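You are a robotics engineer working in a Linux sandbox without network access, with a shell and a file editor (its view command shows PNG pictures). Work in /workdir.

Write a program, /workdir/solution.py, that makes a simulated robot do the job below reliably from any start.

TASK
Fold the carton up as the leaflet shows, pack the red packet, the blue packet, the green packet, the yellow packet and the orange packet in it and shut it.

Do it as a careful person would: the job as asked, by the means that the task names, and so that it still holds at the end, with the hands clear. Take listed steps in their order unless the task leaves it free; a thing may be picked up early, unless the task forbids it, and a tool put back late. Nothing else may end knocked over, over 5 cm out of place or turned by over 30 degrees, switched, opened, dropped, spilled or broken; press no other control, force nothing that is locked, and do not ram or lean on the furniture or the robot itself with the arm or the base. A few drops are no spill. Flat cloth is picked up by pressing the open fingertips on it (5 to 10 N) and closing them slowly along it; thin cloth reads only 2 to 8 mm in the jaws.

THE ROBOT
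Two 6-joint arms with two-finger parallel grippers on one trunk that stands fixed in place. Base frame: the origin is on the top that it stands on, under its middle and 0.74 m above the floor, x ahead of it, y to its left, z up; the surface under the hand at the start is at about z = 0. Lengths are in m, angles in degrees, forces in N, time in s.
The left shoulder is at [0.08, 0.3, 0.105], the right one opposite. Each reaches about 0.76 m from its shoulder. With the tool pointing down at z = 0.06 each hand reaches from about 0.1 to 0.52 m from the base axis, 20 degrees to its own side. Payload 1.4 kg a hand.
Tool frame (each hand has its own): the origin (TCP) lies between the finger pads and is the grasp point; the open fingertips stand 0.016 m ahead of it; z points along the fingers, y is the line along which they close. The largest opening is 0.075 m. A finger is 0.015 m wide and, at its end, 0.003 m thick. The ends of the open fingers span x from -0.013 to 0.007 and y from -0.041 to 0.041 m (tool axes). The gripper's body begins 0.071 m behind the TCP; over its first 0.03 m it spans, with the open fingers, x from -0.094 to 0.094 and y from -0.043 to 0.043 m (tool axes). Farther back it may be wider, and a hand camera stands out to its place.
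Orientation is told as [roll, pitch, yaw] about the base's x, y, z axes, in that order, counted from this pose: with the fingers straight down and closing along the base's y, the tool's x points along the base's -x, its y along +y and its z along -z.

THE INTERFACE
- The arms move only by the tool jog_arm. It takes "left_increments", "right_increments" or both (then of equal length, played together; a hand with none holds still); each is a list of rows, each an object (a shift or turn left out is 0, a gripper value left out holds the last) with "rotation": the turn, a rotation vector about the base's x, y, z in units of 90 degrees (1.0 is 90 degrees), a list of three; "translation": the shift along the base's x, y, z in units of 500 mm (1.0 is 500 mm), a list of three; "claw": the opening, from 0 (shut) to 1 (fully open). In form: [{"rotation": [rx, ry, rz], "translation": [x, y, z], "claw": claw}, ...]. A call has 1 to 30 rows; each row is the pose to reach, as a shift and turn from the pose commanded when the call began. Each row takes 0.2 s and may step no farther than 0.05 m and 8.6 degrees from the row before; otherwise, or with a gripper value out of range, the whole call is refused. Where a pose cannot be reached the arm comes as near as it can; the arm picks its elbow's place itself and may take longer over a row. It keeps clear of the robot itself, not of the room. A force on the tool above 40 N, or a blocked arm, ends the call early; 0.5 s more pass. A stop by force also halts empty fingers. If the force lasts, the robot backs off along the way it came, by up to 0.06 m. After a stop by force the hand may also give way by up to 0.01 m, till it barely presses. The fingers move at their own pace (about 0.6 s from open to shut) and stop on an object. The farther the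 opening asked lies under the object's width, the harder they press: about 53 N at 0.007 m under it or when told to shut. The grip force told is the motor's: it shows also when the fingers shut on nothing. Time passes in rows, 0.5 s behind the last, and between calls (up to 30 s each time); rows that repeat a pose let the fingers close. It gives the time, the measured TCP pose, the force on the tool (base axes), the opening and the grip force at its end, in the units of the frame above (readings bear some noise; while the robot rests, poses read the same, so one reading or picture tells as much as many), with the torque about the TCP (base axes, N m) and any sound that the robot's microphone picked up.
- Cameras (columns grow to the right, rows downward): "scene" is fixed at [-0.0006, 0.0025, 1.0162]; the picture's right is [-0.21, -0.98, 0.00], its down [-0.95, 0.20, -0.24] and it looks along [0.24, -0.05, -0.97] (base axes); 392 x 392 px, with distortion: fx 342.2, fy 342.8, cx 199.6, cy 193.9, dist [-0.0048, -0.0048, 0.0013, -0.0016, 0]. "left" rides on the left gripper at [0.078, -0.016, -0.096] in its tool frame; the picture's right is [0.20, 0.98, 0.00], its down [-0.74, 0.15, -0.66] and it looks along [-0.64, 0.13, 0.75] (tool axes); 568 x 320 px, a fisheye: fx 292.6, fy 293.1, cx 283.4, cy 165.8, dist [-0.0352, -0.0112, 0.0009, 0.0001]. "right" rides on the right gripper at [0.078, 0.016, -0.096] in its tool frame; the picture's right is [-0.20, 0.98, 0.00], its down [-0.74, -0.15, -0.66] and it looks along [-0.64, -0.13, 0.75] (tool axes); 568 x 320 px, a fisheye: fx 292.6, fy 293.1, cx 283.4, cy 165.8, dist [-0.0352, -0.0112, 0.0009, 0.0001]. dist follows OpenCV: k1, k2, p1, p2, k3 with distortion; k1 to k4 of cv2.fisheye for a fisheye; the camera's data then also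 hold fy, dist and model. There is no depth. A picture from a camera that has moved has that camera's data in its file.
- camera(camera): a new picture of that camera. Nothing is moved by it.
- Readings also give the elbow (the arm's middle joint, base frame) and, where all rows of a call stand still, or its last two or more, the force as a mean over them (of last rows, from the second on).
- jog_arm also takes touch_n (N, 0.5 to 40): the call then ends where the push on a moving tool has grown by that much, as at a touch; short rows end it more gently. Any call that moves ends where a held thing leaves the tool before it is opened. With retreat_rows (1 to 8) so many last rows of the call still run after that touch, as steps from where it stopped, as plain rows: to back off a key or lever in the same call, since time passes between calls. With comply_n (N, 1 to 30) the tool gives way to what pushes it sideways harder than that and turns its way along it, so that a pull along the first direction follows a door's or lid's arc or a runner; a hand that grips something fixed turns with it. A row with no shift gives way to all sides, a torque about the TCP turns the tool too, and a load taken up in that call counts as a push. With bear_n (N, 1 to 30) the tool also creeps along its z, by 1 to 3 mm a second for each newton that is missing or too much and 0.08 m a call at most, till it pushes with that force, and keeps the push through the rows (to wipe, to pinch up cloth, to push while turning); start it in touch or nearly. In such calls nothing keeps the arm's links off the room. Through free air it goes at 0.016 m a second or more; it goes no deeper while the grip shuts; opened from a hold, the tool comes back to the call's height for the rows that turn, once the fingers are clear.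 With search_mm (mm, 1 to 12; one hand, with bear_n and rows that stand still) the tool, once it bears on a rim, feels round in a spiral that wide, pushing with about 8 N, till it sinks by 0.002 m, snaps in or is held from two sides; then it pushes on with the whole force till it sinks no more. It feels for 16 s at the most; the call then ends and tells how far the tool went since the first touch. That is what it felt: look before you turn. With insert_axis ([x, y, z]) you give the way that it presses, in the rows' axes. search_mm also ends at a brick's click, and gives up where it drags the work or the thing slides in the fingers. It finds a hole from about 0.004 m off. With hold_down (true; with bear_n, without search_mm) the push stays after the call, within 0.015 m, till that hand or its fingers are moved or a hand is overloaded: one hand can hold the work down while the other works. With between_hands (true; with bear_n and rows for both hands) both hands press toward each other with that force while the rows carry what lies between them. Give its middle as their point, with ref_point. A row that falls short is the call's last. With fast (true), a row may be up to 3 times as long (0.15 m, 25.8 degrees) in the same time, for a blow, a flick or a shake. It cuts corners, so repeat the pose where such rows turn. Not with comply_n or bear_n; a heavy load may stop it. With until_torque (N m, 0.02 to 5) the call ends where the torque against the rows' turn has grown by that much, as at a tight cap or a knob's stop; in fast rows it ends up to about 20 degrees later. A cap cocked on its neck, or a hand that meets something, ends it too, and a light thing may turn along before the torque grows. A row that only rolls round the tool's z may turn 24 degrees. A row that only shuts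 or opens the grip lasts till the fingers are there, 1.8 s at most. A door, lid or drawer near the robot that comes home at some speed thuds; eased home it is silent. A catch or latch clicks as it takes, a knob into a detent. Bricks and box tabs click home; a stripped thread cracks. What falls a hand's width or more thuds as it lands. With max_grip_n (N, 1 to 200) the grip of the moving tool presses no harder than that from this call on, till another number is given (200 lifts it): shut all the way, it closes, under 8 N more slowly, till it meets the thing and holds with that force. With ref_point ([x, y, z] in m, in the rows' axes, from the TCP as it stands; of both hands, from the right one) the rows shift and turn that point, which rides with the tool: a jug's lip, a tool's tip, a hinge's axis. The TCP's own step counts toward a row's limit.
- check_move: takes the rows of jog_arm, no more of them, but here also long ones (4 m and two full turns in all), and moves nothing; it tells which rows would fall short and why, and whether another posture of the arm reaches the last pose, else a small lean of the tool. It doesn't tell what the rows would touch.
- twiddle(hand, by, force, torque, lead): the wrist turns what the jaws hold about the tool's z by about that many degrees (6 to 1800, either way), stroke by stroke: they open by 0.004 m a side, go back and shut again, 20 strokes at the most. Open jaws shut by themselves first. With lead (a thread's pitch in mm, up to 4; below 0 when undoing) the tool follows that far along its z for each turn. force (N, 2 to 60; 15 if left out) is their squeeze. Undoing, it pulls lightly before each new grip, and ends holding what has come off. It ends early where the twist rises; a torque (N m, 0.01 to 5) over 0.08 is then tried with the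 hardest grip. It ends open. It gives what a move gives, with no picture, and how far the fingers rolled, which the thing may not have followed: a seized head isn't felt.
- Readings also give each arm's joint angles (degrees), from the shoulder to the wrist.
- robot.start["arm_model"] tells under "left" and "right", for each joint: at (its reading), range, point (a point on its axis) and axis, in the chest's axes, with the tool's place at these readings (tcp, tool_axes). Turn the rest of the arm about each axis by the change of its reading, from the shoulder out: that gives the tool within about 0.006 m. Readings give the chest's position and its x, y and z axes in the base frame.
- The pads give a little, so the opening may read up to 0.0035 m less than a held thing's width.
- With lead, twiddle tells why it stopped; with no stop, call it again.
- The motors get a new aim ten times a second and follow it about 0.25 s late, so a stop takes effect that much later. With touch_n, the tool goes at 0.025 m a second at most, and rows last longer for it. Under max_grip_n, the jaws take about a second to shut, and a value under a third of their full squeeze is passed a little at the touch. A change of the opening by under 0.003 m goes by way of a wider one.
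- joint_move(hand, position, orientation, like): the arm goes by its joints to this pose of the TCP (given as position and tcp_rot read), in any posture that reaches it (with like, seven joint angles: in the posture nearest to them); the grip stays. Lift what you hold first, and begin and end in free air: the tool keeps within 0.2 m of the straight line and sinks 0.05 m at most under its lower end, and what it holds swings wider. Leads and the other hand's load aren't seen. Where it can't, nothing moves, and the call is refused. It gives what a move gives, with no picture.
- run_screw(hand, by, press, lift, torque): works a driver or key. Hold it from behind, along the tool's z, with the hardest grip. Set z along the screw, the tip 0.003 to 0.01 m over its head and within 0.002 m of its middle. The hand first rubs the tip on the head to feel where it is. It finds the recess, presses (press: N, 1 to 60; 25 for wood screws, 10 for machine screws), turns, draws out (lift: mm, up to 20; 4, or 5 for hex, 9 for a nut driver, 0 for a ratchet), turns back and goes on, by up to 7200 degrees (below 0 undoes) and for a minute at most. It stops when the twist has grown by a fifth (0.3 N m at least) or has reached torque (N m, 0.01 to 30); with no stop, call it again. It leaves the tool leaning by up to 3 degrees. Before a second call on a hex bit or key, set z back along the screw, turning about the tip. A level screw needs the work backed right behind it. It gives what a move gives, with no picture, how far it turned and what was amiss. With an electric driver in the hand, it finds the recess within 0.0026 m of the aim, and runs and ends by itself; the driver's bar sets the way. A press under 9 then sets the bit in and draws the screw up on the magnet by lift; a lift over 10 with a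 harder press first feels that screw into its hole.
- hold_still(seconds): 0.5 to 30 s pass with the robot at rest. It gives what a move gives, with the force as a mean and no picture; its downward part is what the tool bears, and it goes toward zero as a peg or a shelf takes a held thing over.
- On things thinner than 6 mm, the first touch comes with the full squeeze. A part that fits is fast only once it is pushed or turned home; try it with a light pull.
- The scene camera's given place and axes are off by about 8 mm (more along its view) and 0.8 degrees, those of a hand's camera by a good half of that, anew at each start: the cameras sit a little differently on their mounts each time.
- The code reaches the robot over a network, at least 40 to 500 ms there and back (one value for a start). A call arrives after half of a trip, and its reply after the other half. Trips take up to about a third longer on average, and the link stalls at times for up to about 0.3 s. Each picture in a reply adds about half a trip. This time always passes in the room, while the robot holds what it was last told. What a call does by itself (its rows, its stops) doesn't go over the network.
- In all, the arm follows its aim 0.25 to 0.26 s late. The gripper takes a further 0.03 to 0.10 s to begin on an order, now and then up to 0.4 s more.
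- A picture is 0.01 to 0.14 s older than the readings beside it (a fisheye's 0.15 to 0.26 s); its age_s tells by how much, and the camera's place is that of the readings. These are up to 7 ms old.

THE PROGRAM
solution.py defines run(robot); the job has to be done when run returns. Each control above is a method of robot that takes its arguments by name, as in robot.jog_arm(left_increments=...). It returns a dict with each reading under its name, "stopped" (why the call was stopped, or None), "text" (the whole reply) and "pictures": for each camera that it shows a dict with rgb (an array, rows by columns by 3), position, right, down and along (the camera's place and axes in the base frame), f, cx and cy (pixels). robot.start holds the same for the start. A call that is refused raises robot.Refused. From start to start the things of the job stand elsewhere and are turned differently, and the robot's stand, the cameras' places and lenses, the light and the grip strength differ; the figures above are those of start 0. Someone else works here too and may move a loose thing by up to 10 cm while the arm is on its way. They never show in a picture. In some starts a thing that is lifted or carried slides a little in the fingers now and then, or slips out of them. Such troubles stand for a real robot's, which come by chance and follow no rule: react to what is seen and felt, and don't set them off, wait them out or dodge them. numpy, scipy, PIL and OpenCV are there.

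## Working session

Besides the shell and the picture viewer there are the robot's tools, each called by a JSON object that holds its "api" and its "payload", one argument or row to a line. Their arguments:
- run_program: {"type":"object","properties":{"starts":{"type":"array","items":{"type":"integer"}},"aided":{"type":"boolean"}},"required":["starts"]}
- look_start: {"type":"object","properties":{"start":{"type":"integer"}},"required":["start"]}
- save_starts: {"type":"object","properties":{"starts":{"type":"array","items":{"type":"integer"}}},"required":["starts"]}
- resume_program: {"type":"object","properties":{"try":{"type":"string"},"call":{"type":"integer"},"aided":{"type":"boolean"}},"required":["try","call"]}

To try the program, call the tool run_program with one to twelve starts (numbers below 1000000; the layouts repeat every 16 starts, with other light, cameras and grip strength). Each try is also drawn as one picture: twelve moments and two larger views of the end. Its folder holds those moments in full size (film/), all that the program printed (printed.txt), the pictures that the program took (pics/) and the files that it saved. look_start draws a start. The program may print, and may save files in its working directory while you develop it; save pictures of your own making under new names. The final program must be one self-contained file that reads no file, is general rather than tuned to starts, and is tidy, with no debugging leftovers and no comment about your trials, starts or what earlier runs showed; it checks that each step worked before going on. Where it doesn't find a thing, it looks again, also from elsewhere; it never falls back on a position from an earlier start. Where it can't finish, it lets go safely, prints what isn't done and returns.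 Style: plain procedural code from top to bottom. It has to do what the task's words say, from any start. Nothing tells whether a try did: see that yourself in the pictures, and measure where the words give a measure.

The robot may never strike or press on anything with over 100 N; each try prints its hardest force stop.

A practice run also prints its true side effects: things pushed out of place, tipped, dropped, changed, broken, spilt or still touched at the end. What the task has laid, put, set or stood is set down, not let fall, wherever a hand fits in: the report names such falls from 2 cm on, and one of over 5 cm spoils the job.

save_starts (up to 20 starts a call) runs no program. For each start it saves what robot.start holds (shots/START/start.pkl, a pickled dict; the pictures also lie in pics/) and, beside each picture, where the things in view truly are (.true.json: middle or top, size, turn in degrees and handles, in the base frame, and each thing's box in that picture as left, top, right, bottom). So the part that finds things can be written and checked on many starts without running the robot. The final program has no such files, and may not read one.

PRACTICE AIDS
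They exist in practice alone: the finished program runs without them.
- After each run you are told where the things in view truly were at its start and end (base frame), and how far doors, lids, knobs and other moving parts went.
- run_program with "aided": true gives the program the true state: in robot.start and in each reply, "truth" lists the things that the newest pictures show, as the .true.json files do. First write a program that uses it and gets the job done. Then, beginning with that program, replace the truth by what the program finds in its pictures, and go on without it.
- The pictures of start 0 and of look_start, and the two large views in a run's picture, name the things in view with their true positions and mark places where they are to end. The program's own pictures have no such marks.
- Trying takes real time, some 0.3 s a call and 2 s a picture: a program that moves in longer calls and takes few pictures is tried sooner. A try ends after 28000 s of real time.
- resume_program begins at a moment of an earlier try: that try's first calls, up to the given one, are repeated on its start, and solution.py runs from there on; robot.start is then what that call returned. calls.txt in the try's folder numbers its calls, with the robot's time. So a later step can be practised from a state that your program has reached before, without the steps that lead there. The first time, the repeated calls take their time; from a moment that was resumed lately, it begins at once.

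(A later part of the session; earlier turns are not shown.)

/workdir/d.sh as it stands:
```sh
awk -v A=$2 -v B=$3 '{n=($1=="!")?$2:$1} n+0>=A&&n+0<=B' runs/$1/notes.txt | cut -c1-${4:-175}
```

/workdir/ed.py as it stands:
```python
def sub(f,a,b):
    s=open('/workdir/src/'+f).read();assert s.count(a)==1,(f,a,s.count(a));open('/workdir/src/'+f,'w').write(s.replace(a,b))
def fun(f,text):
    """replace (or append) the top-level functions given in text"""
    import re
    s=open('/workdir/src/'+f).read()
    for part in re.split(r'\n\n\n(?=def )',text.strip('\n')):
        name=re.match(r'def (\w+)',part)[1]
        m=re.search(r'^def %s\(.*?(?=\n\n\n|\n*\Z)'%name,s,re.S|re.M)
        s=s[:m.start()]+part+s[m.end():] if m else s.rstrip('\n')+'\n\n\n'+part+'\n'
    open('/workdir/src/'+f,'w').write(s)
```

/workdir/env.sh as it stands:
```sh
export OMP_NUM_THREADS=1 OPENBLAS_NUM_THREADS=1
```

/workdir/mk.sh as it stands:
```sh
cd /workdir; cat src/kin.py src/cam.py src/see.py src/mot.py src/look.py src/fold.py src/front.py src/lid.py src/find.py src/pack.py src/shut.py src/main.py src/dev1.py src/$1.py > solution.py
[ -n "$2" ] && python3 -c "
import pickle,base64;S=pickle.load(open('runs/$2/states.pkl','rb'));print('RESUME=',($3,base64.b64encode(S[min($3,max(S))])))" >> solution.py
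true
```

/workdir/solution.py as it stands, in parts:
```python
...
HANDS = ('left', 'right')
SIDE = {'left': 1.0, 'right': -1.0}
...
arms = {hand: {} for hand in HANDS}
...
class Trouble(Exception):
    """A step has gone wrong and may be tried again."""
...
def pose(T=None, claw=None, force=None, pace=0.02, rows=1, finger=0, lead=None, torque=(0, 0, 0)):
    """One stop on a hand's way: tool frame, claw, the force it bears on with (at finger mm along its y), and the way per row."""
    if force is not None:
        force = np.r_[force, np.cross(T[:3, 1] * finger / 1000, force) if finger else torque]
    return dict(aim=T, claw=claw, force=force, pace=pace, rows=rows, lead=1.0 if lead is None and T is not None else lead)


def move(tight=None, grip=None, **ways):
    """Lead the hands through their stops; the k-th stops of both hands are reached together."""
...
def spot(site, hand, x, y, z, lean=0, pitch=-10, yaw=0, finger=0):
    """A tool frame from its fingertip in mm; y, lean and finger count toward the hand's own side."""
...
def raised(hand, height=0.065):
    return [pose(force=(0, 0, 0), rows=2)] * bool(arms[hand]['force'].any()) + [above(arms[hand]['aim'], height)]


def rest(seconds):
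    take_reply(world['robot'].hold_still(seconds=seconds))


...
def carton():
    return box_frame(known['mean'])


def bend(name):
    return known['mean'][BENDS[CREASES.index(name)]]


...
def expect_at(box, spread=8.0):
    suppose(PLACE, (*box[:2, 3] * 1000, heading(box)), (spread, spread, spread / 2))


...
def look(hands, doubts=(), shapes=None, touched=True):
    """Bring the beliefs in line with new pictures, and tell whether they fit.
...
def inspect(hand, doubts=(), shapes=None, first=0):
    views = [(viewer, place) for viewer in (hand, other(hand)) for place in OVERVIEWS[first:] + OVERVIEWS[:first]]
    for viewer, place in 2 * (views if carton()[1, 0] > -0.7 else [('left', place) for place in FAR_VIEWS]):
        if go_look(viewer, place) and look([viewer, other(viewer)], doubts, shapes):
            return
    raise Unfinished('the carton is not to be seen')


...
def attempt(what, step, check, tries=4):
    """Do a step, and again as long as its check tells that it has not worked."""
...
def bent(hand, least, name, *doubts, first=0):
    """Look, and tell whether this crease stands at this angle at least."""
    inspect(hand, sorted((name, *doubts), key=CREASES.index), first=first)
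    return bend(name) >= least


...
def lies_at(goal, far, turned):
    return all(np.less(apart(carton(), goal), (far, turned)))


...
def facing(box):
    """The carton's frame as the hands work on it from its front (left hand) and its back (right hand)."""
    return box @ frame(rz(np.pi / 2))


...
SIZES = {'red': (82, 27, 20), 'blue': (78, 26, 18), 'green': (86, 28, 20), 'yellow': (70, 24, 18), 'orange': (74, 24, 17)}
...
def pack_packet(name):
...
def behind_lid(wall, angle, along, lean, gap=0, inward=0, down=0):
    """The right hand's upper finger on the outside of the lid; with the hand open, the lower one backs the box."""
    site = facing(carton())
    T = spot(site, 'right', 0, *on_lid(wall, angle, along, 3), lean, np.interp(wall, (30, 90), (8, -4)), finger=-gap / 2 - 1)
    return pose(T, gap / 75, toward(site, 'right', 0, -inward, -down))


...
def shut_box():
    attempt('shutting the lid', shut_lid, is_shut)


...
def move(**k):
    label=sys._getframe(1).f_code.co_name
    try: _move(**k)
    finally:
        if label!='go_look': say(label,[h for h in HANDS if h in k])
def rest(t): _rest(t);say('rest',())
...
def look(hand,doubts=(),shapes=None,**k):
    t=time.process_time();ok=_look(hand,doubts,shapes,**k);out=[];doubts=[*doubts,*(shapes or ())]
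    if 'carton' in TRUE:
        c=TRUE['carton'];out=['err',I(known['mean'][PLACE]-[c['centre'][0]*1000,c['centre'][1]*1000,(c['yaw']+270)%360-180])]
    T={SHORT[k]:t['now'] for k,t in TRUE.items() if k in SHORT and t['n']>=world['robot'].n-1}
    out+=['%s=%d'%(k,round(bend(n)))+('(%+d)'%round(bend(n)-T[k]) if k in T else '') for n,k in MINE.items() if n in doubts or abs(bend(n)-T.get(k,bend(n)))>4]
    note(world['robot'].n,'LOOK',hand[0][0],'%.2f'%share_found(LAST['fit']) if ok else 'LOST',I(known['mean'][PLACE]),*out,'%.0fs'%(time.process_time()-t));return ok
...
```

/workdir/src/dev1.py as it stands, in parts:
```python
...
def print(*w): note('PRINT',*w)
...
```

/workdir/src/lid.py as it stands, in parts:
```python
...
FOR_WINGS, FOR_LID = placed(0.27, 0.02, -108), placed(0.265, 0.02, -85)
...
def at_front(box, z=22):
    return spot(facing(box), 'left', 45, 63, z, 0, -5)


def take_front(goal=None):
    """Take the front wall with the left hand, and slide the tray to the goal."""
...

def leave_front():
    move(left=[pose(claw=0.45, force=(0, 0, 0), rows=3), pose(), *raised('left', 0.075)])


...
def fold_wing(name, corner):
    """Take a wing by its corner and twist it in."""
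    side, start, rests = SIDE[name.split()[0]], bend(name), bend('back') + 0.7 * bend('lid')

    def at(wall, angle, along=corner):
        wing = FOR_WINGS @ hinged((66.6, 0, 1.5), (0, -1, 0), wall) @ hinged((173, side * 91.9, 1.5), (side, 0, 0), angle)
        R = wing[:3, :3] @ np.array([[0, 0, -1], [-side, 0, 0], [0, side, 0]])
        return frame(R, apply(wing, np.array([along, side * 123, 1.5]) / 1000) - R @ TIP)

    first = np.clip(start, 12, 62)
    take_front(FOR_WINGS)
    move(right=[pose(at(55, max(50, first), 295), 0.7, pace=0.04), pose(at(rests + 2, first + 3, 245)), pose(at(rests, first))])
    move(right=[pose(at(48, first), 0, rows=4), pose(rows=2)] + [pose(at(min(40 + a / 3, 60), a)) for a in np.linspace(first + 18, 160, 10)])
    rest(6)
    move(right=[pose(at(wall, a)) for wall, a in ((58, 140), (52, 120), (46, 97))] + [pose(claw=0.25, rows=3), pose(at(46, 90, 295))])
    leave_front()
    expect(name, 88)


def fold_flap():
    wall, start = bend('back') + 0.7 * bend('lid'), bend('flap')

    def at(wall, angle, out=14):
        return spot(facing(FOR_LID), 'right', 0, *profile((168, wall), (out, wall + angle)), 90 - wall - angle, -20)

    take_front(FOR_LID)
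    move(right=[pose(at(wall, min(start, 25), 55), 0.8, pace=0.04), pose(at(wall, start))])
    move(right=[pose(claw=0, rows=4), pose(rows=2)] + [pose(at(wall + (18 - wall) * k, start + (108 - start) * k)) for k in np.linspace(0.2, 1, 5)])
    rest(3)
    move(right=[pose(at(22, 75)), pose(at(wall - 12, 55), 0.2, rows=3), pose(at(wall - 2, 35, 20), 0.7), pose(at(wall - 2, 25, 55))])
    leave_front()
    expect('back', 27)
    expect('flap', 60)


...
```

```bash
cd /workdir && sh d.sh 066_start34 168 260 150 | grep -v "leave_front\|take_front"
```

```text
173 fold_wing box=248,23,2,257,0 I=102 L=0 | r 171,129,101 e1,-1,-2 f0,1,2 w53/0
175 fold_wing box=249,24,2,256,0 B=55 LW=152 L=6 P=-14 | r 127,70,134 e-3,-5,7 f0,-1,6 w2/52
176 rest box=251,25,2,256,0 F=90 LW=153 L=5 P=-12
177 fold_wing box=252,25,2,256,0 B=42 F=91 LW=90 L=0 P=-1 | r 208,99,188 e-1,2,1 f-1,-2,-2 w18/0
181 LOOK l 0.65 259,25,-105 err 7,0,-1 LW=87(-3) 3s
183 fold_wing box=265,22,2,253,0 | r 168,-117,98 e2,2,0 f3,-2,1 w52/0
185 fold_wing box=261,23,3,251,1 L=2 P=-15 RW=156 | r 126,-53,129 e-2,-2,1 f-2,0,1 w2/52
186 rest box=261,23,3,250,1
187 fold_wing box=262,21,2,251,0 B=43 P=-4 RW=92 | r 200,-81,191 e-3,-1,4 f-1,2,-2 w19/0
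191 LOOK l 0.63 269,21,-108 err 7,-1,1 RW=93 2s
193 fold_wing | r 158,-99,119 e2,0,0 f1,-2,3 w53/0
194 fold_wing RW=76 | r 131,-54,133 e0,1,1 f-2,1,3 w0/37
195 rest
196 fold_wing B=40 | r 204,-84,190 e-1,0,3 f-1,2,-3 w19/0
200 LOOK l 0.64 270,22,-108 err 7,-2,0 RW=77 2s
202 fold_wing | r 170,107,113 e2,-3,-1 f1,0,2 w53/0
203 fold_wing box=266,25,2,253,0 LW=84 | r 134,65,133 e0,0,1 f-2,1,3 w0/38
204 rest
205 fold_wing | r 209,97,187 e0,3,0 f-1,-3,-3 w19/0
209 LOOK l 0.63 272,23,-107 err 6,-2,0 LW=88(+4) 4s
211 fold_flap box=258,24,2,-85,0 | r 212,5,118 e0,-2,1 f3,3,2 w60/0
212 fold_flap box=259,23,2,-85,0 P=109 | r 213,8,62 e-9,3,-3 f3,-1,-1 w2/52
213 rest P=108
214 fold_flap box=259,21,2,-85,0 B=22 P=61 | r 231,8,153 e3,2,1 f-2,-2,-3 w52/0
218 LOOK l 0.59 265,20,-85 err 6,-1,0 B=23 P=61(+0) 3s
220 fold_flap L=-1 | r 228,-3,76 e-2,-5,-2 f1,-2,-2 w60/0
221 fold_flap box=261,22,2,-84,0 I=104 P=108 | r 215,-1,63 e-6,0,-2 f3,-3,0 w2/52
222 rest
223 fold_flap box=261,18,2,-84,1 L=-2 P=51 | r 264,1,96 e3,2,-2 f-3,-3,-2 w53/0
227 LOOK l 0.60 266,18,-84 err 5,0,0 B=23 P=52(+1) 3s
```

```bash
cd /workdir && . ./env.sh && python3 - <<'E'
from ed import *
sub('lid.py', "first = np.clip(start, 12, 62)", "first = np.clip(start, 12, 72)")
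sub('lid.py', """    move(right=[pose(at(48, first), 0, rows=4), pose(rows=2)] + [pose(at(min(40 + a / 3, 60), a)) for a in np.linspace(first + 18, 160, 10)])
    rest(6)""", """    move(right=[pose(at(np.interp(first, (12, 40), (48, rests)), first), 0, rows=4), pose(rows=2),
                *(pose(at(min(40 + a / 3, 60), a)) for a in np.linspace(first + 18, 160, 10))])
    rest(8)""")
sub('lid.py', "pose(at(wall - 12, 55), 0.2, rows=3), pose(at(wall - 2, 35, 20), 0.7), pose(at(wall - 2, 25, 55))", "pose(at(30, 55), 0.2, rows=3), pose(at(40, 35, 20), 0.7), pose(at(40, 25, 55))")
E
sh mk.sh e29 063_start34 168; python3 -m py_compile solution.py && grep -c "12, 72" solution.py
```

```text
1
```

{"api": "resume_program", "payload": {
  "try": "063_start34",
  "call": 168,
  "aided": true
}}

```text
start 34: the program ran to its end; ended at 690 s after 39 calls; force stops 0; side effects: spares box front is still touched; spares box roll is still touched; spares box inner is still touched; spares box lid is still touched; picture: runs/067_start34/film.png
truly, at the start (base frame, m): carton middle [0.186, -0.055, 0.002], turned -77.0 degrees; red packet middle [0.377, 0.264, 0.019], turned -55.0 degrees; blue packet middle [0.298, 0.282, 0.018], turned -55.0 degrees; green packet middle [0.287, 0.201, 0.019], turned -55.0 degrees; yellow packet middle [0.268, -0.389, 0.018], turned 110.0 degrees; orange packet middle [0.33, -0.324, 0.018], turned 110.0 degrees; left order board middle [0.315, 0.257, 0.005], turned -145.0 degrees; right order board middle [0.299, -0.357, 0.005], turned 20.0 degrees; carton right lid wing middle [0.382, -0.122, 0.002], turned to 0.0 degrees (shut 90.0, open 0.0); carton right back ear middle [0.299, -0.152, 0.002], turned to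 0.0 degrees (shut 90.0, open 0.0); carton left lid wing middle [0.334, 0.09, 0.002], turned to 0.0 degrees (shut 90.0, open 0.0); carton right side middle [0.212, -0.171, 0.002], turned to 0.0 degrees (shut 90.0, open 0.0); carton leaflet middle [0.577, -0.096, 0.133], turned -92.0 degrees; carton left back ear middle [0.246, 0.08, 0.002], turned to 0.0 degrees (shut 90.0, open 0.0); orange t-shirt middle [0.411, 0.579, 0.035], its own corners (two of the hem, then the upper outer ends) [[0.383, 0.545, 0.006], [0.394, 0.603, 0.005], [0.379, 0.665, 0.005], [0.448, 0.531, 0.005]], the middle of its top edge [0.427, 0.635, 0.026], 20% lying open; carton lid middle [0.355, -0.017, 0.002], turned to -0.0 degrees (shut 90.0, open 0.0)
truly, at the end (base frame, m): carton middle [0.204, 0.067, 0.075], turned 139.0 degrees; red packet middle [0.377, 0.264, 0.019], turned -55.0 degrees; carton inside top [0.202, 0.065, 0.076], turned 139.0 degrees; blue packet middle [0.298, 0.282, 0.018], turned -55.0 degrees; green packet middle [0.287, 0.201, 0.019], turned -55.0 degrees; yellow packet middle [0.268, -0.389, 0.018], turned 110.0 degrees; orange packet middle [0.33, -0.324, 0.018], turned 110.0 degrees; carton wall top middle [0.226, 0.115, 0.136], turned to 14.8 degrees (shut 90.0, open 0.0); carton inner wall middle [0.225, 0.108, 0.117], turned to 138.8 degrees (shut 90.0, open 0.0); carton front wall middle [0.235, 0.117, 0.112], turned to 90.6 degrees (shut 90.0, open 0.0); carton left side middle [0.267, 0.005, 0.119], turned to 91.0 degrees (shut 90.0, open 0.0); carton left back ear middle [0.211, -0.029, 0.097], turned to 87.9 degrees (shut 90.0, open 0.0); carton right side middle [0.125, 0.126, 0.074], turned to 91.0 degrees (shut 90.0, open 0.0); carton back wall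 middle [0.151, 0.004, 0.073], turned to 54.9 degrees (shut 90.0, open 0.0); carton right back ear middle [0.107, 0.061, 0.064], turned to 87.9 degrees (shut 90.0, open 0.0); right order board middle [0.299, -0.357, 0.005], turned 20.0 degrees
truly, parts that move: carton right lid wing turns from 90 (shut) to 0 (open) degrees: 0 at the start, 0 to 157.3 on the way, 93.6 at the end; carton right back ear turns from 90 (shut) to 0 (open) degrees: 0 at the start, 0 to 87.9 on the way, 87.9 at the end; carton left lid wing turns from 90 (shut) to 0 (open) degrees: 0 at the start, 0 to 129.8 on the way, 76.4 at the end; carton right side turns from 90 (shut) to 0 (open) degrees: 0 at the start, 0 to 91 on the way, 91 at the end; carton left back ear turns from 90 (shut) to 0 (open) degrees: 0 at the start, 0 to 88.4 on the way, 87.9 at the end; carton lid turns from 90 (shut) to 0 (open) degrees: -0 at the start, -2.1 to 2 on the way, 2 at the end; carton lid flap turns from 90 (shut) to 0 (open) degrees: 1.2 at the start, -18.6 to 1.2 on the way, -7.8 at the end; carton wall top turns from 90 (shut) to 0 (open) degrees: 78.7 at the start, 14.8 to 78.7 on the way, 14.8 at the end
```

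```bash
cd /workdir && sh d.sh 067_start34 168 260 150 | grep -v "leave_front\|take_front"
```

```text
173 fold_wing L=0 T=78 | r 178,87,101 e0,-1,-2 f0,0,2 w53/0
175 fold_wing box=244,16,2,261,0 I=109 LW=127 L=2 P=-8 T=71 | r 145,90,128 e18,23,1 f-2,5,3 w5/52
176 rest box=244,17,2,261,0 LW=130 L=1 P=-7
177 fold_wing box=244,27,2,256,0 B=44 F=90 LW=77 P=-1 | r 208,107,188 e-1,3,1 f-1,-2,-2 w18/0
181 LOOK l 0.62 252,26,-105 err 8,-1,0 T=80(+10) I=99(-9) LW=79(+2) 3s
183 fold_wing | r 162,-113,102 e2,3,-1 f2,-1,2 w52/0
185 fold_wing box=260,23,3,251,1 L=2 P=-18 RW=157 | r 126,-53,128 e-2,-3,1 f-3,-1,1 w2/52
186 rest box=260,22,3,251,1 P=-19
187 fold_wing box=260,22,2,252,0 B=44 I=111 P=-8 RW=94 | r 199,-81,191 e-2,1,4 f-2,2,-3 w19/0
191 LOOK l LOST 270,20,-108 err 82,-57,11 T=80(+35) I=99(-26) B=43(-11) RW=88 25s
194 LOOK l LOST 270,20,-108 err 46,-36,27 T=80(+38) I=99(-29) B=43(+37) RW=88 26s
197 LOOK l LOST 270,20,-108 err 72,-28,17 T=80(+56) I=99(-36) B=43(-11) RW=88 25s
200 LOOK l LOST 270,20,-108 err 91,-76,10 T=80(+53) I=99(-35) B=43(-12) RW=88 24s
203 LOOK l LOST 270,20,-108 err 33,-44,32 T=80(+48) I=99(-34) B=43(+35) RW=88 24s
206 LOOK l LOST 270,20,-108 err 64,-46,23 T=80(+62) I=99(-39) B=43(-11) RW=88 24s
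```

```bash
cd /workdir && sh d.sh 063_start34 158 182 170; echo; sh d.sh 067_start34 168 192 170; echo; sh d.sh 066_start34 168 173 170
```

```text
158 take_front box=230,8,2,-90,0 I=101 | l -62,49,21 e-2,-1,-1 f-1,-1,5 w9/35
159 raise_back box=254,10,25,-87,20 I=102 L=0 T=79 | l -65,49,21 e-5,-2,-1 f-1,-5,0 w9/36 | r 256,-23,134 e1,1,-1 f0,-1,2 w75/0
160 raise_back | r 199,-25,107 e1,-2,-1 f1,0,2 w75/0
161 raise_back box=259,-1,3,-88,2 I=101 L=12 P=1 | l -62,47,21 e2,1,-1 f-4,-3,2 w9/35 | r 176,-24,115 e5,0,-6 f-1,0,0 w75/0
162 raise_back box=257,2,2,-88,0 L=9 | r 30,-24,160 e1,-2,-3 f3,-3,-3 w50/0
163 rest
164 raise_back L=1 | r 227,-21,161 e1,1,1 f-1,0,-3 w60/0
165 leave_front I=100 | l -60,51,77 e1,3,2 f0,1,-1 w34/0
168 LOOK l 0.61 261,3,-88 err 4,1,0 B=43 2s
169 take_front box=270,20,3,254,1 B=42 I=102 T=78 | l -62,48,20 e0,1,-2 f-1,-3,0 w9/36
170 fold_wing | r 159,-126,101 e1,2,-1 f1,-1,2 w52/0
172 fold_wing box=265,21,5,250,1 L=3 RW=140 | r 121,-53,131 e-7,0,5 f-3,1,1 w2/52
173 rest L=4 P=0
174 fold_wing box=267,18,3,252,1 RW=80 | r 200,-91,190 e0,-1,2 f-1,1,-2 w19/0
175 leave_front box=267,19,2,252,0 I=101 | l -63,50,78 e2,2,3 f0,-1,-2 w33/0
178 LOOK l 0.62 272,19,-108 err 5,0,0 RW=82 2s
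179 take_front box=268,22,2,253,0 I=102 L=0 | l -61,48,20 e-1,-1,-2 f1,1,1 w9/36
180 fold_wing | r 169,119,97 e0,-3,-2 f1,0,2 w53/0
182 fold_wing box=266,23,2,251,0 LW=158 L=3 P=-20 | r 129,72,130 e2,2,3 f-1,1,4 w2/52

172 take_front box=254,8,2,268,0 B=42 F=91 I=102 LB=88 LS=88 L=1 P=1 RF=90 RS=89 T=79 red=377,264,19,-55,0 blu=298,282,18,-55,0 gre=287,201,19,-55,0 yel=268,-389,18,110,0
173 fold_wing L=0 T=78 | r 178,87,101 e0,-1,-2 f0,0,2 w53/0
175 fold_wing box=244,16,2,261,0 I=109 LW=127 L=2 P=-8 T=71 | r 145,90,128 e18,23,1 f-2,5,3 w5/52
176 rest box=244,17,2,261,0 LW=130 L=1 P=-7
177 fold_wing box=244,27,2,256,0 B=44 F=90 LW=77 P=-1 | r 208,107,188 e-1,3,1 f-1,-2,-2 w18/0
178 leave_front box=244,27,2,255,0 B=43 I=108 L=0 T=70 | l -62,78,79 e-2,3,4 f0,0,-1 w34/0
181 LOOK l 0.62 252,26,-105 err 8,-1,0 T=80(+10) I=99(-9) LW=79(+2) 3s
182 take_front box=261,22,2,253,0 B=42 I=110 RB=87 RS=88 | l -62,53,21 e1,-3,-1 f1,-1,1 w8/37
183 fold_wing | r 162,-113,102 e2,3,-1 f2,-1,2 w52/0
185 fold_wing box=260,23,3,251,1 L=2 P=-18 RW=157 | r 126,-53,128 e-2,-3,1 f-3,-1,1 w2/52
186 rest box=260,22,3,251,1 P=-19
187 fold_wing box=260,22,2,252,0 B=44 I=111 P=-8 RW=94 | r 199,-81,191 e-2,1,4 f-2,2,-3 w19/0
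188 leave_front box=271,39,26,252,22 B=40 F=80 I=70 T=54 | l -42,53,79 e3,4,4 f0,1,-2 w34/1
191 LOOK l LOST 270,20,-108 err 82,-57,11 T=80(+35) I=99(-26) B=43(-11) RW=88 25s

172 take_front box=249,21,2,259,0 B=42 F=91 I=101 LB=88 LS=88 L=1 P=1 RF=90 RS=89 T=78 red=377,264,19,-55,0 blu=298,282,18,-55,0 gre=287,201,19,-55,0 yel=268,-389,18,110,
173 fold_wing box=248,23,2,257,0 I=102 L=0 | r 171,129,101 e1,-1,-2 f0,1,2 w53/0
```

View /workdir/runs/067_start34/film.png

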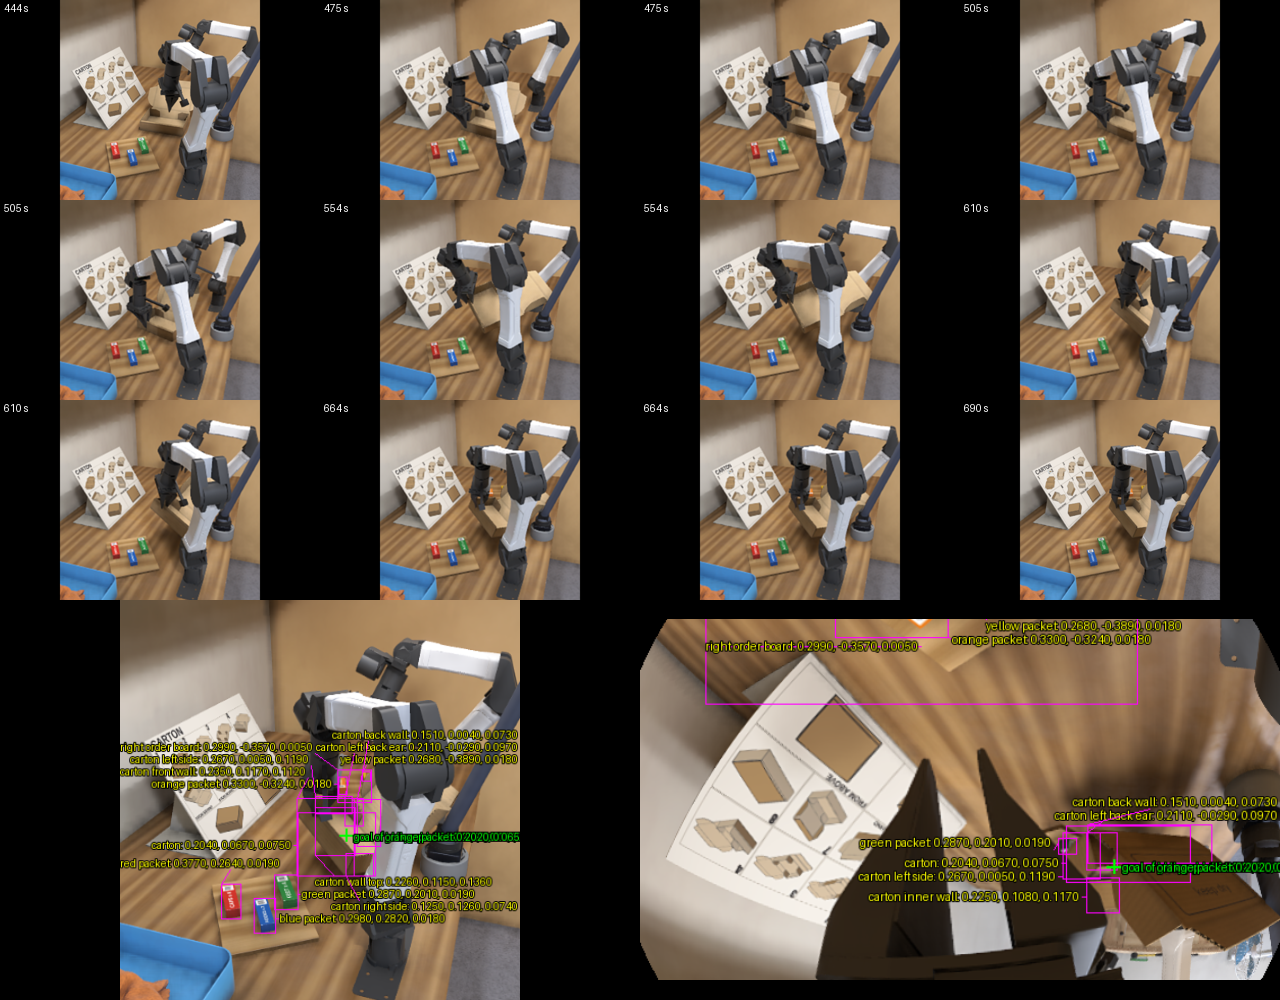

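```bash
cd /workdir && for r in 064 066 067; do grep -n "^17[012] " runs/${r}_start34/notes.txt | cut -c1-420 | sed 's/red=.*ora=[^ ]*//'; sed -n 169,174p runs/${r}_start34/calls.txt; done; sed -n 167,171p runs/063_start34/calls.txt; cat src/dev1.py | tail -50
```

```text
1:172 take_front box=249,17,2,261,0 B=41 F=91 I=101 LB=88 LF=90 LS=88 L=1 P=1 RF=90 RS=89 T=79  | l -61,75,20 e0,0,-2 f-1,0,2 w13/34
169 445.1 s hold_still
170 445.9 s joint_move
171 446.8 s joint_move
172 452.3 s jog_arm
173 456.7 s jog_arm
174 463.4 s jog_arm
1:172 take_front box=249,21,2,259,0 B=42 F=91 I=101 LB=88 LS=88 L=1 P=1 RF=90 RS=89 T=78  | l -61,74,20 e0,0,-2 f0,0,2 w11/31
169 445.1 s hold_still
170 445.9 s joint_move
171 446.8 s joint_move
172 452.7 s jog_arm
173 457.0 s jog_arm
174 463.7 s jog_arm
1:172 take_front box=254,8,2,268,0 B=42 F=91 I=102 LB=88 LS=88 L=1 P=1 RF=90 RS=89 T=79  | l -62,75,18 e-1,-1,-4 f0,0,3 w16/50
169 445.1 s hold_still
170 445.9 s joint_move
171 446.8 s joint_move
172 452.6 s jog_arm
173 456.8 s jog_arm
174 463.6 s jog_arm
167 443.6 s camera
168 443.9 s camera
169 452.8 s jog_arm
170 456.7 s jog_arm
171 463.4 s jog_arm
    if 'creep' not in k:
        k=dict(mean=np.insert(k['mean'],59,0),spread=np.insert(np.insert(k['spread'],59,0,0),59,0,1));k['spread'][59,59]=1e-4;world['latched']=bool(w['locked'])
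        k['creep']=np.where((abs(k['mean'][BENDS])>1)&~np.isin(CREASES,w['locked']),2,.3);k['creep'][0]=.01
    known.update(k)
def true_box():
    if 'carton' not in TRUE: return carton()
    c=TRUE['carton'];return placed(*c['centre'][:2],c['yaw']+90)
LAST={};I=lambda v:','.join('%d'%x for x in np.round(v))
def say(label='',hands=HANDS):
    n=world['robot'].n;B=inverse(true_box());r=world['reply'];out=[]
    if 'carton' in TRUE:
        c=TRUE['carton'];now={'box':I([*(np.array(c['centre'])*1000),c['yaw']+90,c['tilt']]),**{SHORT[k]:'%d'%round(t['now']) for k,t in sorted(TRUE.items()) if k in SHORT}}
        now.update({k[:3]:I([*(np.array(t['centre'])*1000),t['yaw'],t['tilt']]) for k,t in TRUE.items() if k.endswith('packet') and 'centre' in t})
        out=['%s=%s'%(k,v) for k,v in now.items() if LAST.get(k,'0')!=v];LAST.update(now)
    note(n,label,*out,*['| %s %s e%s f%s w%.0f/%.0f'%(h[0],I(apply(B,tip(h))*1000),I(B[:3,:3]@(tip(h)-apply(arms[h]['aim'],TIP))*1000),I(B[:3,:3]@r[h+'_ft_force']),r[h+'_gripper_width']*1000,r.get(h+'_gripper_force',0)) for h in hands])
def snap(*cams):
    for cam in cams: world['robot'].camera(camera=cam)
_move,_rest,_look,_believe=move,rest,look,believe
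def move(**k):
    label=sys._getframe(1).f_code.co_name
    try: _move(**k)
    finally:
        if label!='go_look': say(label,[h for h in HANDS if h in k])
def rest(t): _rest(t);say('rest',())
def believe(fit): _believe(fit);LAST['fit']=fit
def look(hand,doubts=(),shapes=None,**k):
    t=time.process_time();ok=_look(hand,doubts,shapes,**k);out=[];doubts=[*doubts,*(shapes or ())]
    if 'carton' in TRUE:
        c=TRUE['carton'];out=['err',I(known['mean'][PLACE]-[c['centre'][0]*1000,c['centre'][1]*1000,(c['yaw']+270)%360-180])]
    T={SHORT[k]:t['now'] for k,t in TRUE.items() if k in SHORT and t['n']>=world['robot'].n-1}
    out+=['%s=%d'%(k,round(bend(n)))+('(%+d)'%round(bend(n)-T[k]) if k in T else '') for n,k in MINE.items() if n in doubts or abs(bend(n)-T.get(k,bend(n)))>4]
    note(world['robot'].n,'LOOK',hand[0][0],'%.2f'%share_found(LAST['fit']) if ok else 'LOST',I(known['mean'][PLACE]),*out,'%.0fs'%(time.process_time()-t));return ok
_packet_in=packet_in
def packet_in(view,name):
    f=_packet_in(view,name);t=TRUE.get(name+' packet')
    if f: note(world['robot'].n,'SEES',name,'%.2f %d'%(share_found(f,[name]),f['score']),I(f['mean']),*(['err',I([*(f['mean'][:3]-np.array(t['centre'])*1000),(f['mean'][5]-t['yaw']+90)%180-90])] if t and 'centre' in t else []))
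    else: note(world['robot'].n,'SEES no',name)
    return f
_run,_begin=run,begin
def begin(robot): pass
def main(): _run(None)
def run(robot):
    _begin(Spy(robot))
    for t in robot.start.get('truth',[]): TRUE.setdefault(t['name'].replace('carton ',''),dict(t,n=0))
    if RESUME:
        k,w,c=pickle.loads(base64.b64decode(RESUME[1]));restore(k,w);world['robot'].n+=RESUME[0]
        for h in HANDS: take_over(h);arms[h].update(aim=tool(h),claw=c[h])
    try: main()
    except (Trouble,Unfinished) as e: note('TROUBLE',e)
    finally: pickle.dump(LOG,open('log.pkl','wb'));world['robot'].hold_still(seconds=.5);pickle.dump(STATES,open('states.pkl','wb'))
```

```bash
cd /workdir && cat > t53.py <<'E'
import glob,re,collections
import numpy as np
rows=[]
for f in sorted(glob.glob('runs/0[5-6]*/notes.txt')):
    for l in open(f):
        m=re.search(r'^(\d+) (take_front|leave_front).*\| l (-?\d+),(-?\d+),(-?\d+) e.* w(\d+)/(\d+)',l)
        if m: rows.append((f[5:-10],m[2],int(m[1]),*map(int,m.groups()[2:])))
for kind in('take_front','leave_front'):
    R=[r for r in rows if r[1]==kind]
    print(kind,len(R),sorted(collections.Counter(r[4] for r in R).items()))
    print(' w',sorted(collections.Counter(r[6] for r in R).items()),'f',sorted(collections.Counter(r[7]//3*3 for r in R).items()))
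    print([r for r in R if r[4]>58 or r[4]<35][:30])
E
. ./env.sh; python3 t53.py; grep -h " T=[0-6][0-9] \| T=7[0-3] " runs/06[0-3]*/notes.txt | grep -v "latch_front\|roll_front\|LOOK\|crease_top\|rest" | cut -c1-140 | head -20
```

```text
take_front 127 [(36, 3), (37, 5), (38, 1), (39, 2), (40, 5), (41, 11), (42, 11), (43, 9), (44, 16), (45, 10), (46, 11), (47, 7), (48, 7), (49, 5), (51, 6), (52, 1), (53, 3), (55, 4), (56, 4), (57, 1), (58, 1), (74, 2), (75, 2)]
 w [(8, 1), (9, 122), (11, 2), (13, 1), (16, 1)] f [(27, 1), (30, 3), (33, 38), (36, 62), (39, 22), (48, 1)]
[('064_start34', 'take_front', 172, -61, 75, 20, 13, 34), ('065_start34', 'take_front', 172, -61, 74, 20, 11, 31), ('066_start34', 'take_front', 172, -61, 74, 20, 11, 31), ('067_start34', 'take_front', 172, -62, 75, 18, 16, 50)]
leave_front 122 [(38, 2), (39, 1), (40, 1), (41, 3), (42, 5), (43, 6), (44, 7), (45, 11), (46, 14), (47, 6), (48, 12), (49, 9), (50, 7), (51, 5), (52, 6), (53, 4), (54, 6), (55, 3), (56, 3), (57, 1), (58, 2), (59, 1), (60, 1), (61, 1), (62, 1), (72, 1), (74, 2), (78, 1)]
 w [(33, 9), (34, 113)] f [(0, 122)]
[('062_start30', 'leave_front', 162, -63, 62, 77, 34, 0), ('062_start30', 'leave_front', 172, -62, 61, 78, 34, 0), ('063_start30', 'leave_front', 170, -62, 59, 80, 34, 0), ('063_start30', 'leave_front', 180, -61, 60, 79, 34, 0), ('064_start34', 'leave_front', 178, -64, 74, 79, 34, 0), ('065_start34', 'leave_front', 178, -62, 74, 79, 34, 0), ('066_start34', 'leave_front', 178, -62, 72, 79, 34, 0), ('067_start34', 'leave_front', 178, -62, 78, 79, 34, 0)]
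169 let_go F=52 I=16 LF=89 LS=85 RS=85 T=57 ora=300,-271,18,119,0 | l -42,45,88 e4,4,3 f1,1,-2 w52/0
```

```bash
cd /workdir && . ./env.sh && python3 - <<'E'
from ed import *
fun('lid.py', '''def take_front():
    box = carton()
    move(left=[pose(at_front(box, 75), 0.5, pace=0.04), pose(at_front(box)), pose(claw=0.07, rows=3), pose(rows=2)])


def leave_front():
    move(left=[pose(claw=1, force=(0, 0, 0), rows=4), pose(), *raised('left', 0.075)])''')
sub('lid.py', '''def leave_front():''', '''def hold_front_at(goal):
    """Slide the tray to the goal by its front wall and keep hold of it. Tells where it has come to lie."""
    take_front()
    move(left=[pose(at_front(goal), rows=4), pose(force=(0, 0, -3), lead=0)])
    expect_at(goal, 4)
    if not look(HANDS) or not lies_at(goal, 0.012, 5) or arms['left']['width'] > 0.0105:
        raise Trouble('the wall has slid in the fingers')
    return carton()


def leave_front():''')
sub('lid.py', '''    side, start, rests = SIDE[name.split()[0]], bend(name), bend('back') + 0.7 * bend('lid')
''', '''    side, first, rests = SIDE[name.split()[0]], np.clip(bend(name), 12, 72), bend('back') + 0.7 * bend('lid')
    box = hold_front_at(FOR_WINGS)
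''')
sub('lid.py', "wing = FOR_WINGS @", "wing = box @")
sub('lid.py', '''    first = np.clip(start, 12, 72)
    take_front(FOR_WINGS)
''', '')
sub('lid.py', '''bend('flap')

''', '''bend('flap')
    site = facing(hold_front_at(FOR_LID))

''')
sub('lid.py', "spot(facing(FOR_LID), 'right'", "spot(site, 'right'")
sub('lid.py', "    take_front(FOR_LID)\n", "")
E
cat > src/e29.py <<'E'

def main():
    for name in ('left wing', 'right wing', 'right wing', 'left wing'):
        attempt(name, lambda: fold_wing(name, 206 if bend(name) < 40 else 211), lambda: bent('left', 70, name, first=int(name == 'left wing')))
    fold_flap(); bent('left', 50, 'flap', 'back')
    fold_flap(); bent('left', 50, 'flap', 'back')
E
sh mk.sh e29 063_start34 168; python3 -m py_compile solution.py && grep -c "hold_front_at" solution.py
```

```text
3
```

{"api": "resume_program", "payload": {
  "try": "063_start34",
  "call": 168,
  "aided": true
}}

```text
start 34: the program ran to its end; ended at 721 s after 87 calls; force stops 0; side effects: none; picture: runs/068_start34/film.png
truly, at the start (base frame, m): carton middle [0.186, -0.055, 0.002], turned -77.0 degrees; red packet middle [0.377, 0.264, 0.019], turned -55.0 degrees; blue packet middle [0.298, 0.282, 0.018], turned -55.0 degrees; green packet middle [0.287, 0.201, 0.019], turned -55.0 degrees; yellow packet middle [0.268, -0.389, 0.018], turned 110.0 degrees; orange packet middle [0.33, -0.324, 0.018], turned 110.0 degrees; left order board middle [0.315, 0.257, 0.005], turned -145.0 degrees; right order board middle [0.299, -0.357, 0.005], turned 20.0 degrees; carton right lid wing middle [0.382, -0.122, 0.002], turned to 0.0 degrees (shut 90.0, open 0.0); carton right back ear middle [0.299, -0.152, 0.002], turned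 to 0.0 degrees (shut 90.0, open 0.0); carton left lid wing middle [0.334, 0.09, 0.002], turned to 0.0 degrees (shut 90.0, open 0.0); carton right side middle [0.212, -0.171, 0.002], turned to 0.0 degrees (shut 90.0, open 0.0); carton leaflet middle [0.577, -0.096, 0.133], turned -92.0 degrees; carton left back ear middle [0.246, 0.08, 0.002], turned to 0.0 degrees (shut 90.0, open 0.0); orange t-shirt middle [0.411, 0.579, 0.035], its own corners (two of the hem, then the upper outer ends) [[0.383, 0.545, 0.006], [0.394, 0.603, 0.005], [0.379, 0.665, 0.005], [0.448, 0.531, 0.005]], the middle of its top edge [0.427, 0.635, 0.026], 20% lying open; carton lid middle [0.355, -0.017, 0.002], turned to -0.0 degrees (shut 90.0, open 0.0)
truly, at the end (base frame, m): carton middle [0.262, 0.019, 0.002], turned -174.0 degrees; red packet middle [0.377, 0.264, 0.019], turned -55.0 degrees; carton inside top [0.263, 0.018, 0.003], turned -174.0 degrees; blue packet middle [0.298, 0.282, 0.018], turned -55.0 degrees; green packet middle [0.287, 0.201, 0.019], turned -55.0 degrees; yellow packet middle [0.268, -0.389, 0.018], turned 110.0 degrees; orange packet middle [0.33, -0.324, 0.018], turned 110.0 degrees; carton lid flap middle [0.284, -0.203, 0.085], turned to 63.3 degrees (shut 90.0, open 0.0); carton wall top middle [0.256, 0.082, 0.047], turned to 75.9 degrees (shut 90.0, open 0.0); carton right front ear middle [0.188, 0.076, 0.025], turned to 89.6 degrees (shut 90.0, open 0.0); carton front wall middle [0.256, 0.086, 0.024], turned to 89.5 degrees (shut 90.0, open 0.0); carton inner wall middle [0.257, 0.079, 0.026], turned to 102.9 degrees (shut 90.0, open 0.0); right order board middle [0.299, -0.357, 0.005], turned 20.0 degrees; carton right lid wing middle [0.188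, -0.15, 0.06], turned to 94.9 degrees (shut 90.0, open 0.0); carton right side middle [0.166, 0.01, 0.024], turned to 88.6 degrees (shut 90.0, open 0.0); carton lid middle [0.278, -0.145, 0.043], turned to -1.3 degrees (shut 90.0, open 0.0)
truly, parts that move: carton right lid wing turns from 90 (shut) to 0 (open) degrees: 0 at the start, 0 to 158.4 on the way, 94.9 at the end; carton right back ear turns from 90 (shut) to 0 (open) degrees: 0 at the start, 0 to 87.1 on the way, 86.8 at the end; carton left lid wing turns from 90 (shut) to 0 (open) degrees: 0 at the start, 0 to 158.8 on the way, 94.3 at the end; carton right side turns from 90 (shut) to 0 (open) degrees: 0 at the start, 0 to 88.8 on the way, 88.6 at the end; carton left back ear turns from 90 (shut) to 0 (open) degrees: 0 at the start, 0 to 88.4 on the way, 87.8 at the end; carton lid turns from 90 (shut) to 0 (open) degrees: -0 at the start, -1.4 to 4.6 on the way, -1.3 at the end; carton lid flap turns from 90 (shut) to 0 (open) degrees: 1.2 at the start, -17.9 to 108.7 on the way, 63.3 at the end; carton wall top turns from 90 (shut) to 0 (open) degrees: 78.7 at the start, 75.9 to 78.7 on the way, 75.9 at the end
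```

```bash
cd /workdir && sh d.sh 068_start34 168 290 130 | grep -v "leave_front\|take_front"
```

```text
173 hold_front_at | l -62,75,18 e-1,-1,-4 f-1,1,3 w16/49
175 LOOK l 0.65 257,5,-92 err 3,-3,0 22s
176 let_go box=256,11,2,263,0 F=90 I=101 L=0 T=78 | l -65,73,89 e0,5,4 f0,0,-2 w31/0
177 let_go | r 293,37,161 e0,0,0 f0,0,0 w75/0
180 LOOK l 0.64 261,12,-97 err 5,1,0 LW=0(-1) 1s
182 hold_front_at box=265,19,2,254,0 T=77 | l -63,49,22 e1,-3,0 f0,-2,0 w9/36
184 LOOK l 0.67 269,18,-106 err 4,-1,0 1s
185 fold_wing box=265,20,2,254,0 LS=89 | r 168,123,98 e1,-3,-3 f0,0,3 w53/0
187 fold_wing box=265,21,2,253,0 B=55 LW=158 L=4 P=-16 | r 129,68,130 e1,-1,3 f-1,1,3 w2/52
188 rest box=266,22,2,254,0 B=56 LW=159 L=3
189 fold_wing B=43 I=104 LW=94 P=-5 | r 207,97,187 e0,2,0 f-2,-3,-3 w19/0
193 LOOK l 0.61 271,22,-107 err 5,0,-1 P=0(+5) LW=88(-6) 3s
195 hold_front_at box=268,21,2,253,0 | l -62,48,21 e0,-1,-1 f0,1,1 w9/37
197 LOOK l 0.63 271,19,-108 err 3,-2,-1 P=0(+5) 1s
198 fold_wing | r 167,-117,99 e2,3,-1 f1,-1,3 w52/0
200 fold_wing box=265,21,2,251,0 L=3 P=-18 RW=157 | r 127,-55,128 e-2,-2,1 f-2,1,1 w2/52
201 rest box=264,21,2,251,0
202 fold_wing box=264,20,2,252,0 B=44 P=-7 RW=94 | r 200,-85,189 e-2,-2,2 f-1,0,-3 w19/0
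206 LOOK l 0.62 269,19,-108 err 5,-1,0 P=0(+7) LW=88(-6) RW=94 2s
208 hold_front_at | l -63,47,17 e0,-3,-5 f-1,-1,0 w9/36
210 LOOK l 0.63 270,19,-108 err 5,-3,0 P=0(+7) 1s
211 fold_wing box=266,22,2,252,0 L=0 | r 156,-97,120 e3,-1,-1 f0,1,2 w53/0
212 fold_wing box=265,25,2,251,0 L=2 P=-10 RW=158 | r 135,-56,131 e1,-3,-1 f-2,-2,1 w2/52
213 rest box=265,24,2,251,0 P=-11
214 fold_wing box=265,22,2,252,0 B=44 P=-7 RW=95 | r 203,-86,190 e-1,-1,3 f0,1,-2 w19/0
218 LOOK l 0.62 270,22,-108 err 5,0,0 T=81(+4) P=0(+7) LW=89(-6) RW=95 2s
220 hold_front_at | l -61,48,20 e-1,-2,-2 f0,-2,1 w9/36
222 LOOK l 0.63 271,20,-108 err 5,-4,0 P=0(+7) 1s
223 fold_wing L=0 | r 155,104,120 e1,-2,-2 f1,1,2 w53/0
224 fold_wing box=267,20,2,254,0 B=55 LW=157 L=3 | r 132,60,131 e1,-1,-1 f-2,0,2 w2/52
225 rest
226 fold_wing box=266,20,2,253,0 B=42 LW=94 | r 204,93,187 e1,1,-1 f-1,-3,-4 w19/0
230 LOOK l 0.63 272,19,-107 err 6,-1,0 T=81(+4) P=-1(+7) LW=98(+4) 3s
232 hold_front_at box=259,22,2,-86,0 | l -60,49,21 e1,-1,-1 f2,3,2 w9/36
234 LOOK l 0.65 264,19,-87 err 5,-3,-1 T=81(+5) P=-1(+6) 1s
235 fold_flap L=0 | r 203,1,123 e-2,-2,0 f3,2,1 w60/0
236 fold_flap box=261,21,2,-85,0 P=108 | r 213,0,63 e-7,2,-1 f2,-2,-1 w2/52
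237 rest box=261,20,2,-85,0
238 fold_flap box=261,18,2,-86,0 L=-1 P=57 | r 219,3,160 e2,1,0 f-1,0,-1 w53/0
242 LOOK l 0.60 266,19,-86 err 5,1,0 T=81(+5) B=30 P=58(+1) 4s
244 hold_front_at box=261,23,2,-85,0 | l -61,48,20 e-1,0,-2 f1,1,2 w9/36
246 LOOK l 0.65 266,21,-85 err 5,-2,0 T=81(+5) 1s
247 fold_flap | r 218,2,92 e-2,-3,0 f2,-2,-3 w60/0
248 fold_flap box=262,20,2,-84,0 P=109 | r 212,-1,62 e-5,-1,-2 f3,-2,0 w2/52
249 rest
250 fold_flap box=262,19,2,-84,0 P=63 | r 219,2,159 e2,1,0 f0,-1,-3 w53/0
254 LOOK l 0.59 267,20,-85 err 5,1,-1 T=81(+5) B=25 P=64(+1) 4s
```

```bash
cd /workdir && . ./env.sh && sed -i 's/    rest(8)/    rest(7)/' src/lid.py && sh d.sh 063_start34 196 222 110 | cut -c1-110; cat src/e25.py src/e27.py src/e28.py
```

```text
197 LOOK l 0.60 266,20,-86 err 4,0,-1 B=22 P=61(+0) 4s
198 turn_box box=259,19,2,-86,0 B=23 | l -4,101,28 e-3,-2,-2 f-1,-2,4 w2/52 | r 305,-19,160 e1,1,0 f-1,1,2 w53
200 turn_box box=196,-16,2,0,0 B=24 LS=90 | l 0,90,74 e1,-3,-1 f1,1,-3 w22/0
203 LOOK l 0.67 199,-17,0 err 3,-1,0 1s
205 SEES red 0.85 14 386,266,13,0,0,123,-1 err 9,2,-6,-2
207 SEES red 0.93 37 383,262,14,0,0,124,0 err 6,-2,-5,-1
208 feel_top | l 185,278,30 e-2,0,-1 f1,0,2 w0/40
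209 feel_top | l 186,278,28 e-1,0,3 f1,0,5 w0/40
213 put_in | l 186,280,17 e-1,2,-1 f5,-1,1 w45/0
214 put_in red=379,265,19,-55,0 | l 186,281,17 e-1,3,-1 f5,-2,0 w26/23
215 carry red=382,264,74,-55,1 | l 188,281,72 e1,2,0 f0,0,-3 w26/23
216 carry red=206,44,72,0,1 | l 9,58,71 e1,0,-1 f-2,4,-2 w26/23
218 LOOK l 0.62 198,-17,-1 err 2,-1,-1 1s
219 carry red=202,47,38,0,2 | l 6,60,37 e-1,1,0 f1,0,2 w26/23
220 carry red=201,48,14,0,2 | l 5,60,12 e-2,2,2 f1,0,6 w26/23
221 put_in red=201,48,13,0,0 | l 5,61,13 e-2,2,3 f0,0,0 w35/0
222 put_in red=201,47,13,0,0 | l 8,58,75 e1,-1,0 f0,1,-2 w35/0
def main():
    find_carton();place_blank(.012);calibrate();raise_side('left');raise_side('right');fold_ears();close_front();fold_lid()
def main():
    inspect('left',['back','flap']);pack_all();bring_tray(FOR_SHUTTING)
def main():
    find_carton();place_blank(.012);calibrate();raise_side('left');raise_side('right');fold_ears();close_front();fold_lid();pack_all()
    shut_lid();inspect('left',['back','lid'])
```

```bash
cd /workdir && . ./env.sh && cat > src/e30.py <<'E'

def main():
    inspect('left')
    for name in SIZES: pack_packet(name)
    shut_box()
E
sh mk.sh e30 063_start34 203; python3 -m py_compile solution.py && echo ok
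```

```text
ok
```

{"api": "resume_program", "payload": {
  "try": "063_start34",
  "call": 203,
  "aided": true
}}

```text
start 34: the program ran to its end; ended at 1049 s after 194 calls; force stops 0; side effects: none; picture: runs/069_start34/film.png
truly, at the start (base frame, m): carton middle [0.186, -0.055, 0.002], turned -77.0 degrees; red packet middle [0.377, 0.264, 0.019], turned -55.0 degrees; blue packet middle [0.298, 0.282, 0.018], turned -55.0 degrees; green packet middle [0.287, 0.201, 0.019], turned -55.0 degrees; yellow packet middle [0.268, -0.389, 0.018], turned 110.0 degrees; orange packet middle [0.33, -0.324, 0.018], turned 110.0 degrees; left order board middle [0.315, 0.257, 0.005], turned -145.0 degrees; right order board middle [0.299, -0.357, 0.005], turned 20.0 degrees; carton right lid wing middle [0.382, -0.122, 0.002], turned to 0.0 degrees (shut 90.0, open 0.0); carton right back ear middle [0.299, -0.152, 0.002], turned to 0.0 degrees (shut 90.0, open 0.0); carton left lid wing middle [0.334, 0.09, 0.002], turned to 0.0 degrees (shut 90.0, open 0.0); carton right side middle [0.212, -0.171, 0.002], turned to 0.0 degrees (shut 90.0, open 0.0); carton leaflet middle [0.577, -0.096, 0.133], turned -92.0 degrees; carton left back ear middle [0.246, 0.08, 0.002], turned to 0.0 degrees (shut 90.0, open 0.0); orange t-shirt middle [0.411, 0.579, 0.035], its own corners (two of the hem, then the upper outer ends) [[0.383, 0.545, 0.006], [0.394, 0.603, 0.005], [0.379, 0.665, 0.005], [0.448, 0.531, 0.005]], the middle of its top edge [0.427, 0.635, 0.026], 20% lying open; carton lid middle [0.355, -0.017, 0.002], turned to -0.0 degrees (shut 90.0, open 0.0)
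truly, at the end (base frame, m): carton middle [0.26, 0.054, 0.002], turned -179.0 degrees; red packet middle [0.322, 0.057, 0.013], turned -87.0 degrees; carton inside top [0.26, 0.052, 0.003], turned -179.0 degrees; blue packet middle [0.29, 0.052, 0.012], turned -91.0 degrees; green packet middle [0.262, 0.054, 0.013], turned -91.0 degrees; yellow packet middle [0.235, 0.055, 0.012], turned 90.0 degrees; orange packet middle [0.194, 0.056, 0.012], turned 90.0 degrees; carton wall top middle [0.259, 0.117, 0.047], turned to 77.3 degrees (shut 90.0, open 0.0); carton inner wall middle [0.259, 0.113, 0.026], turned to 101.6 degrees (shut 90.0, open 0.0); carton front wall middle [0.258, 0.121, 0.024], turned to 89.5 degrees (shut 90.0, open 0.0); carton right side middle [0.163, 0.052, 0.024], turned to 88.4 degrees (shut 90.0, open 0.0); right order board middle [0.299, -0.357, 0.005], turned 20.0 degrees; carton right lid wing middle [0.165, -0.05, 0.102], turned to 73.1 degrees (shut 90.0, open 0.0); carton right back ear middle [0.189, -0.012, 0.025], turned to 87.4 degrees (shut 90.0, open 0.0); carton lid flap middle [0.262, -0.07, 0.165], turned to 60.8 degrees (shut 90.0, open 0.0); carton lid middle [0.262, -0.062, 0.094], turned to 22.5 degrees (shut 90.0, open 0.0)
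truly, parts that move: carton right lid wing turns from 90 (shut) to 0 (open) degrees: 0 at the start, 0 to 138.2 on the way, 73.1 at the end; carton right back ear turns from 90 (shut) to 0 (open) degrees: 0 at the start, 0 to 102.2 on the way, 87.4 at the end; carton left lid wing turns from 90 (shut) to 0 (open) degrees: 0 at the start, 0 to 158.1 on the way, 90.8 at the end; carton right side turns from 90 (shut) to 0 (open) degrees: 0 at the start, 0 to 88.8 on the way, 88.4 at the end; carton left back ear turns from 90 (shut) to 0 (open) degrees: 0 at the start, 0 to 102.2 on the way, 89.3 at the end; carton lid turns from 90 (shut) to 0 (open) degrees: -0 at the start, -0.8 to 43.5 on the way, 22.5 at the end; carton lid flap turns from 90 (shut) to 0 (open) degrees: 1.2 at the start, -20.1 to 108.6 on the way, 60.8 at the end; carton wall top turns from 90 (shut) to 0 (open) degrees: 78.7 at the start, 76.9 to 78.7 on the way, 77.3 at the end
```

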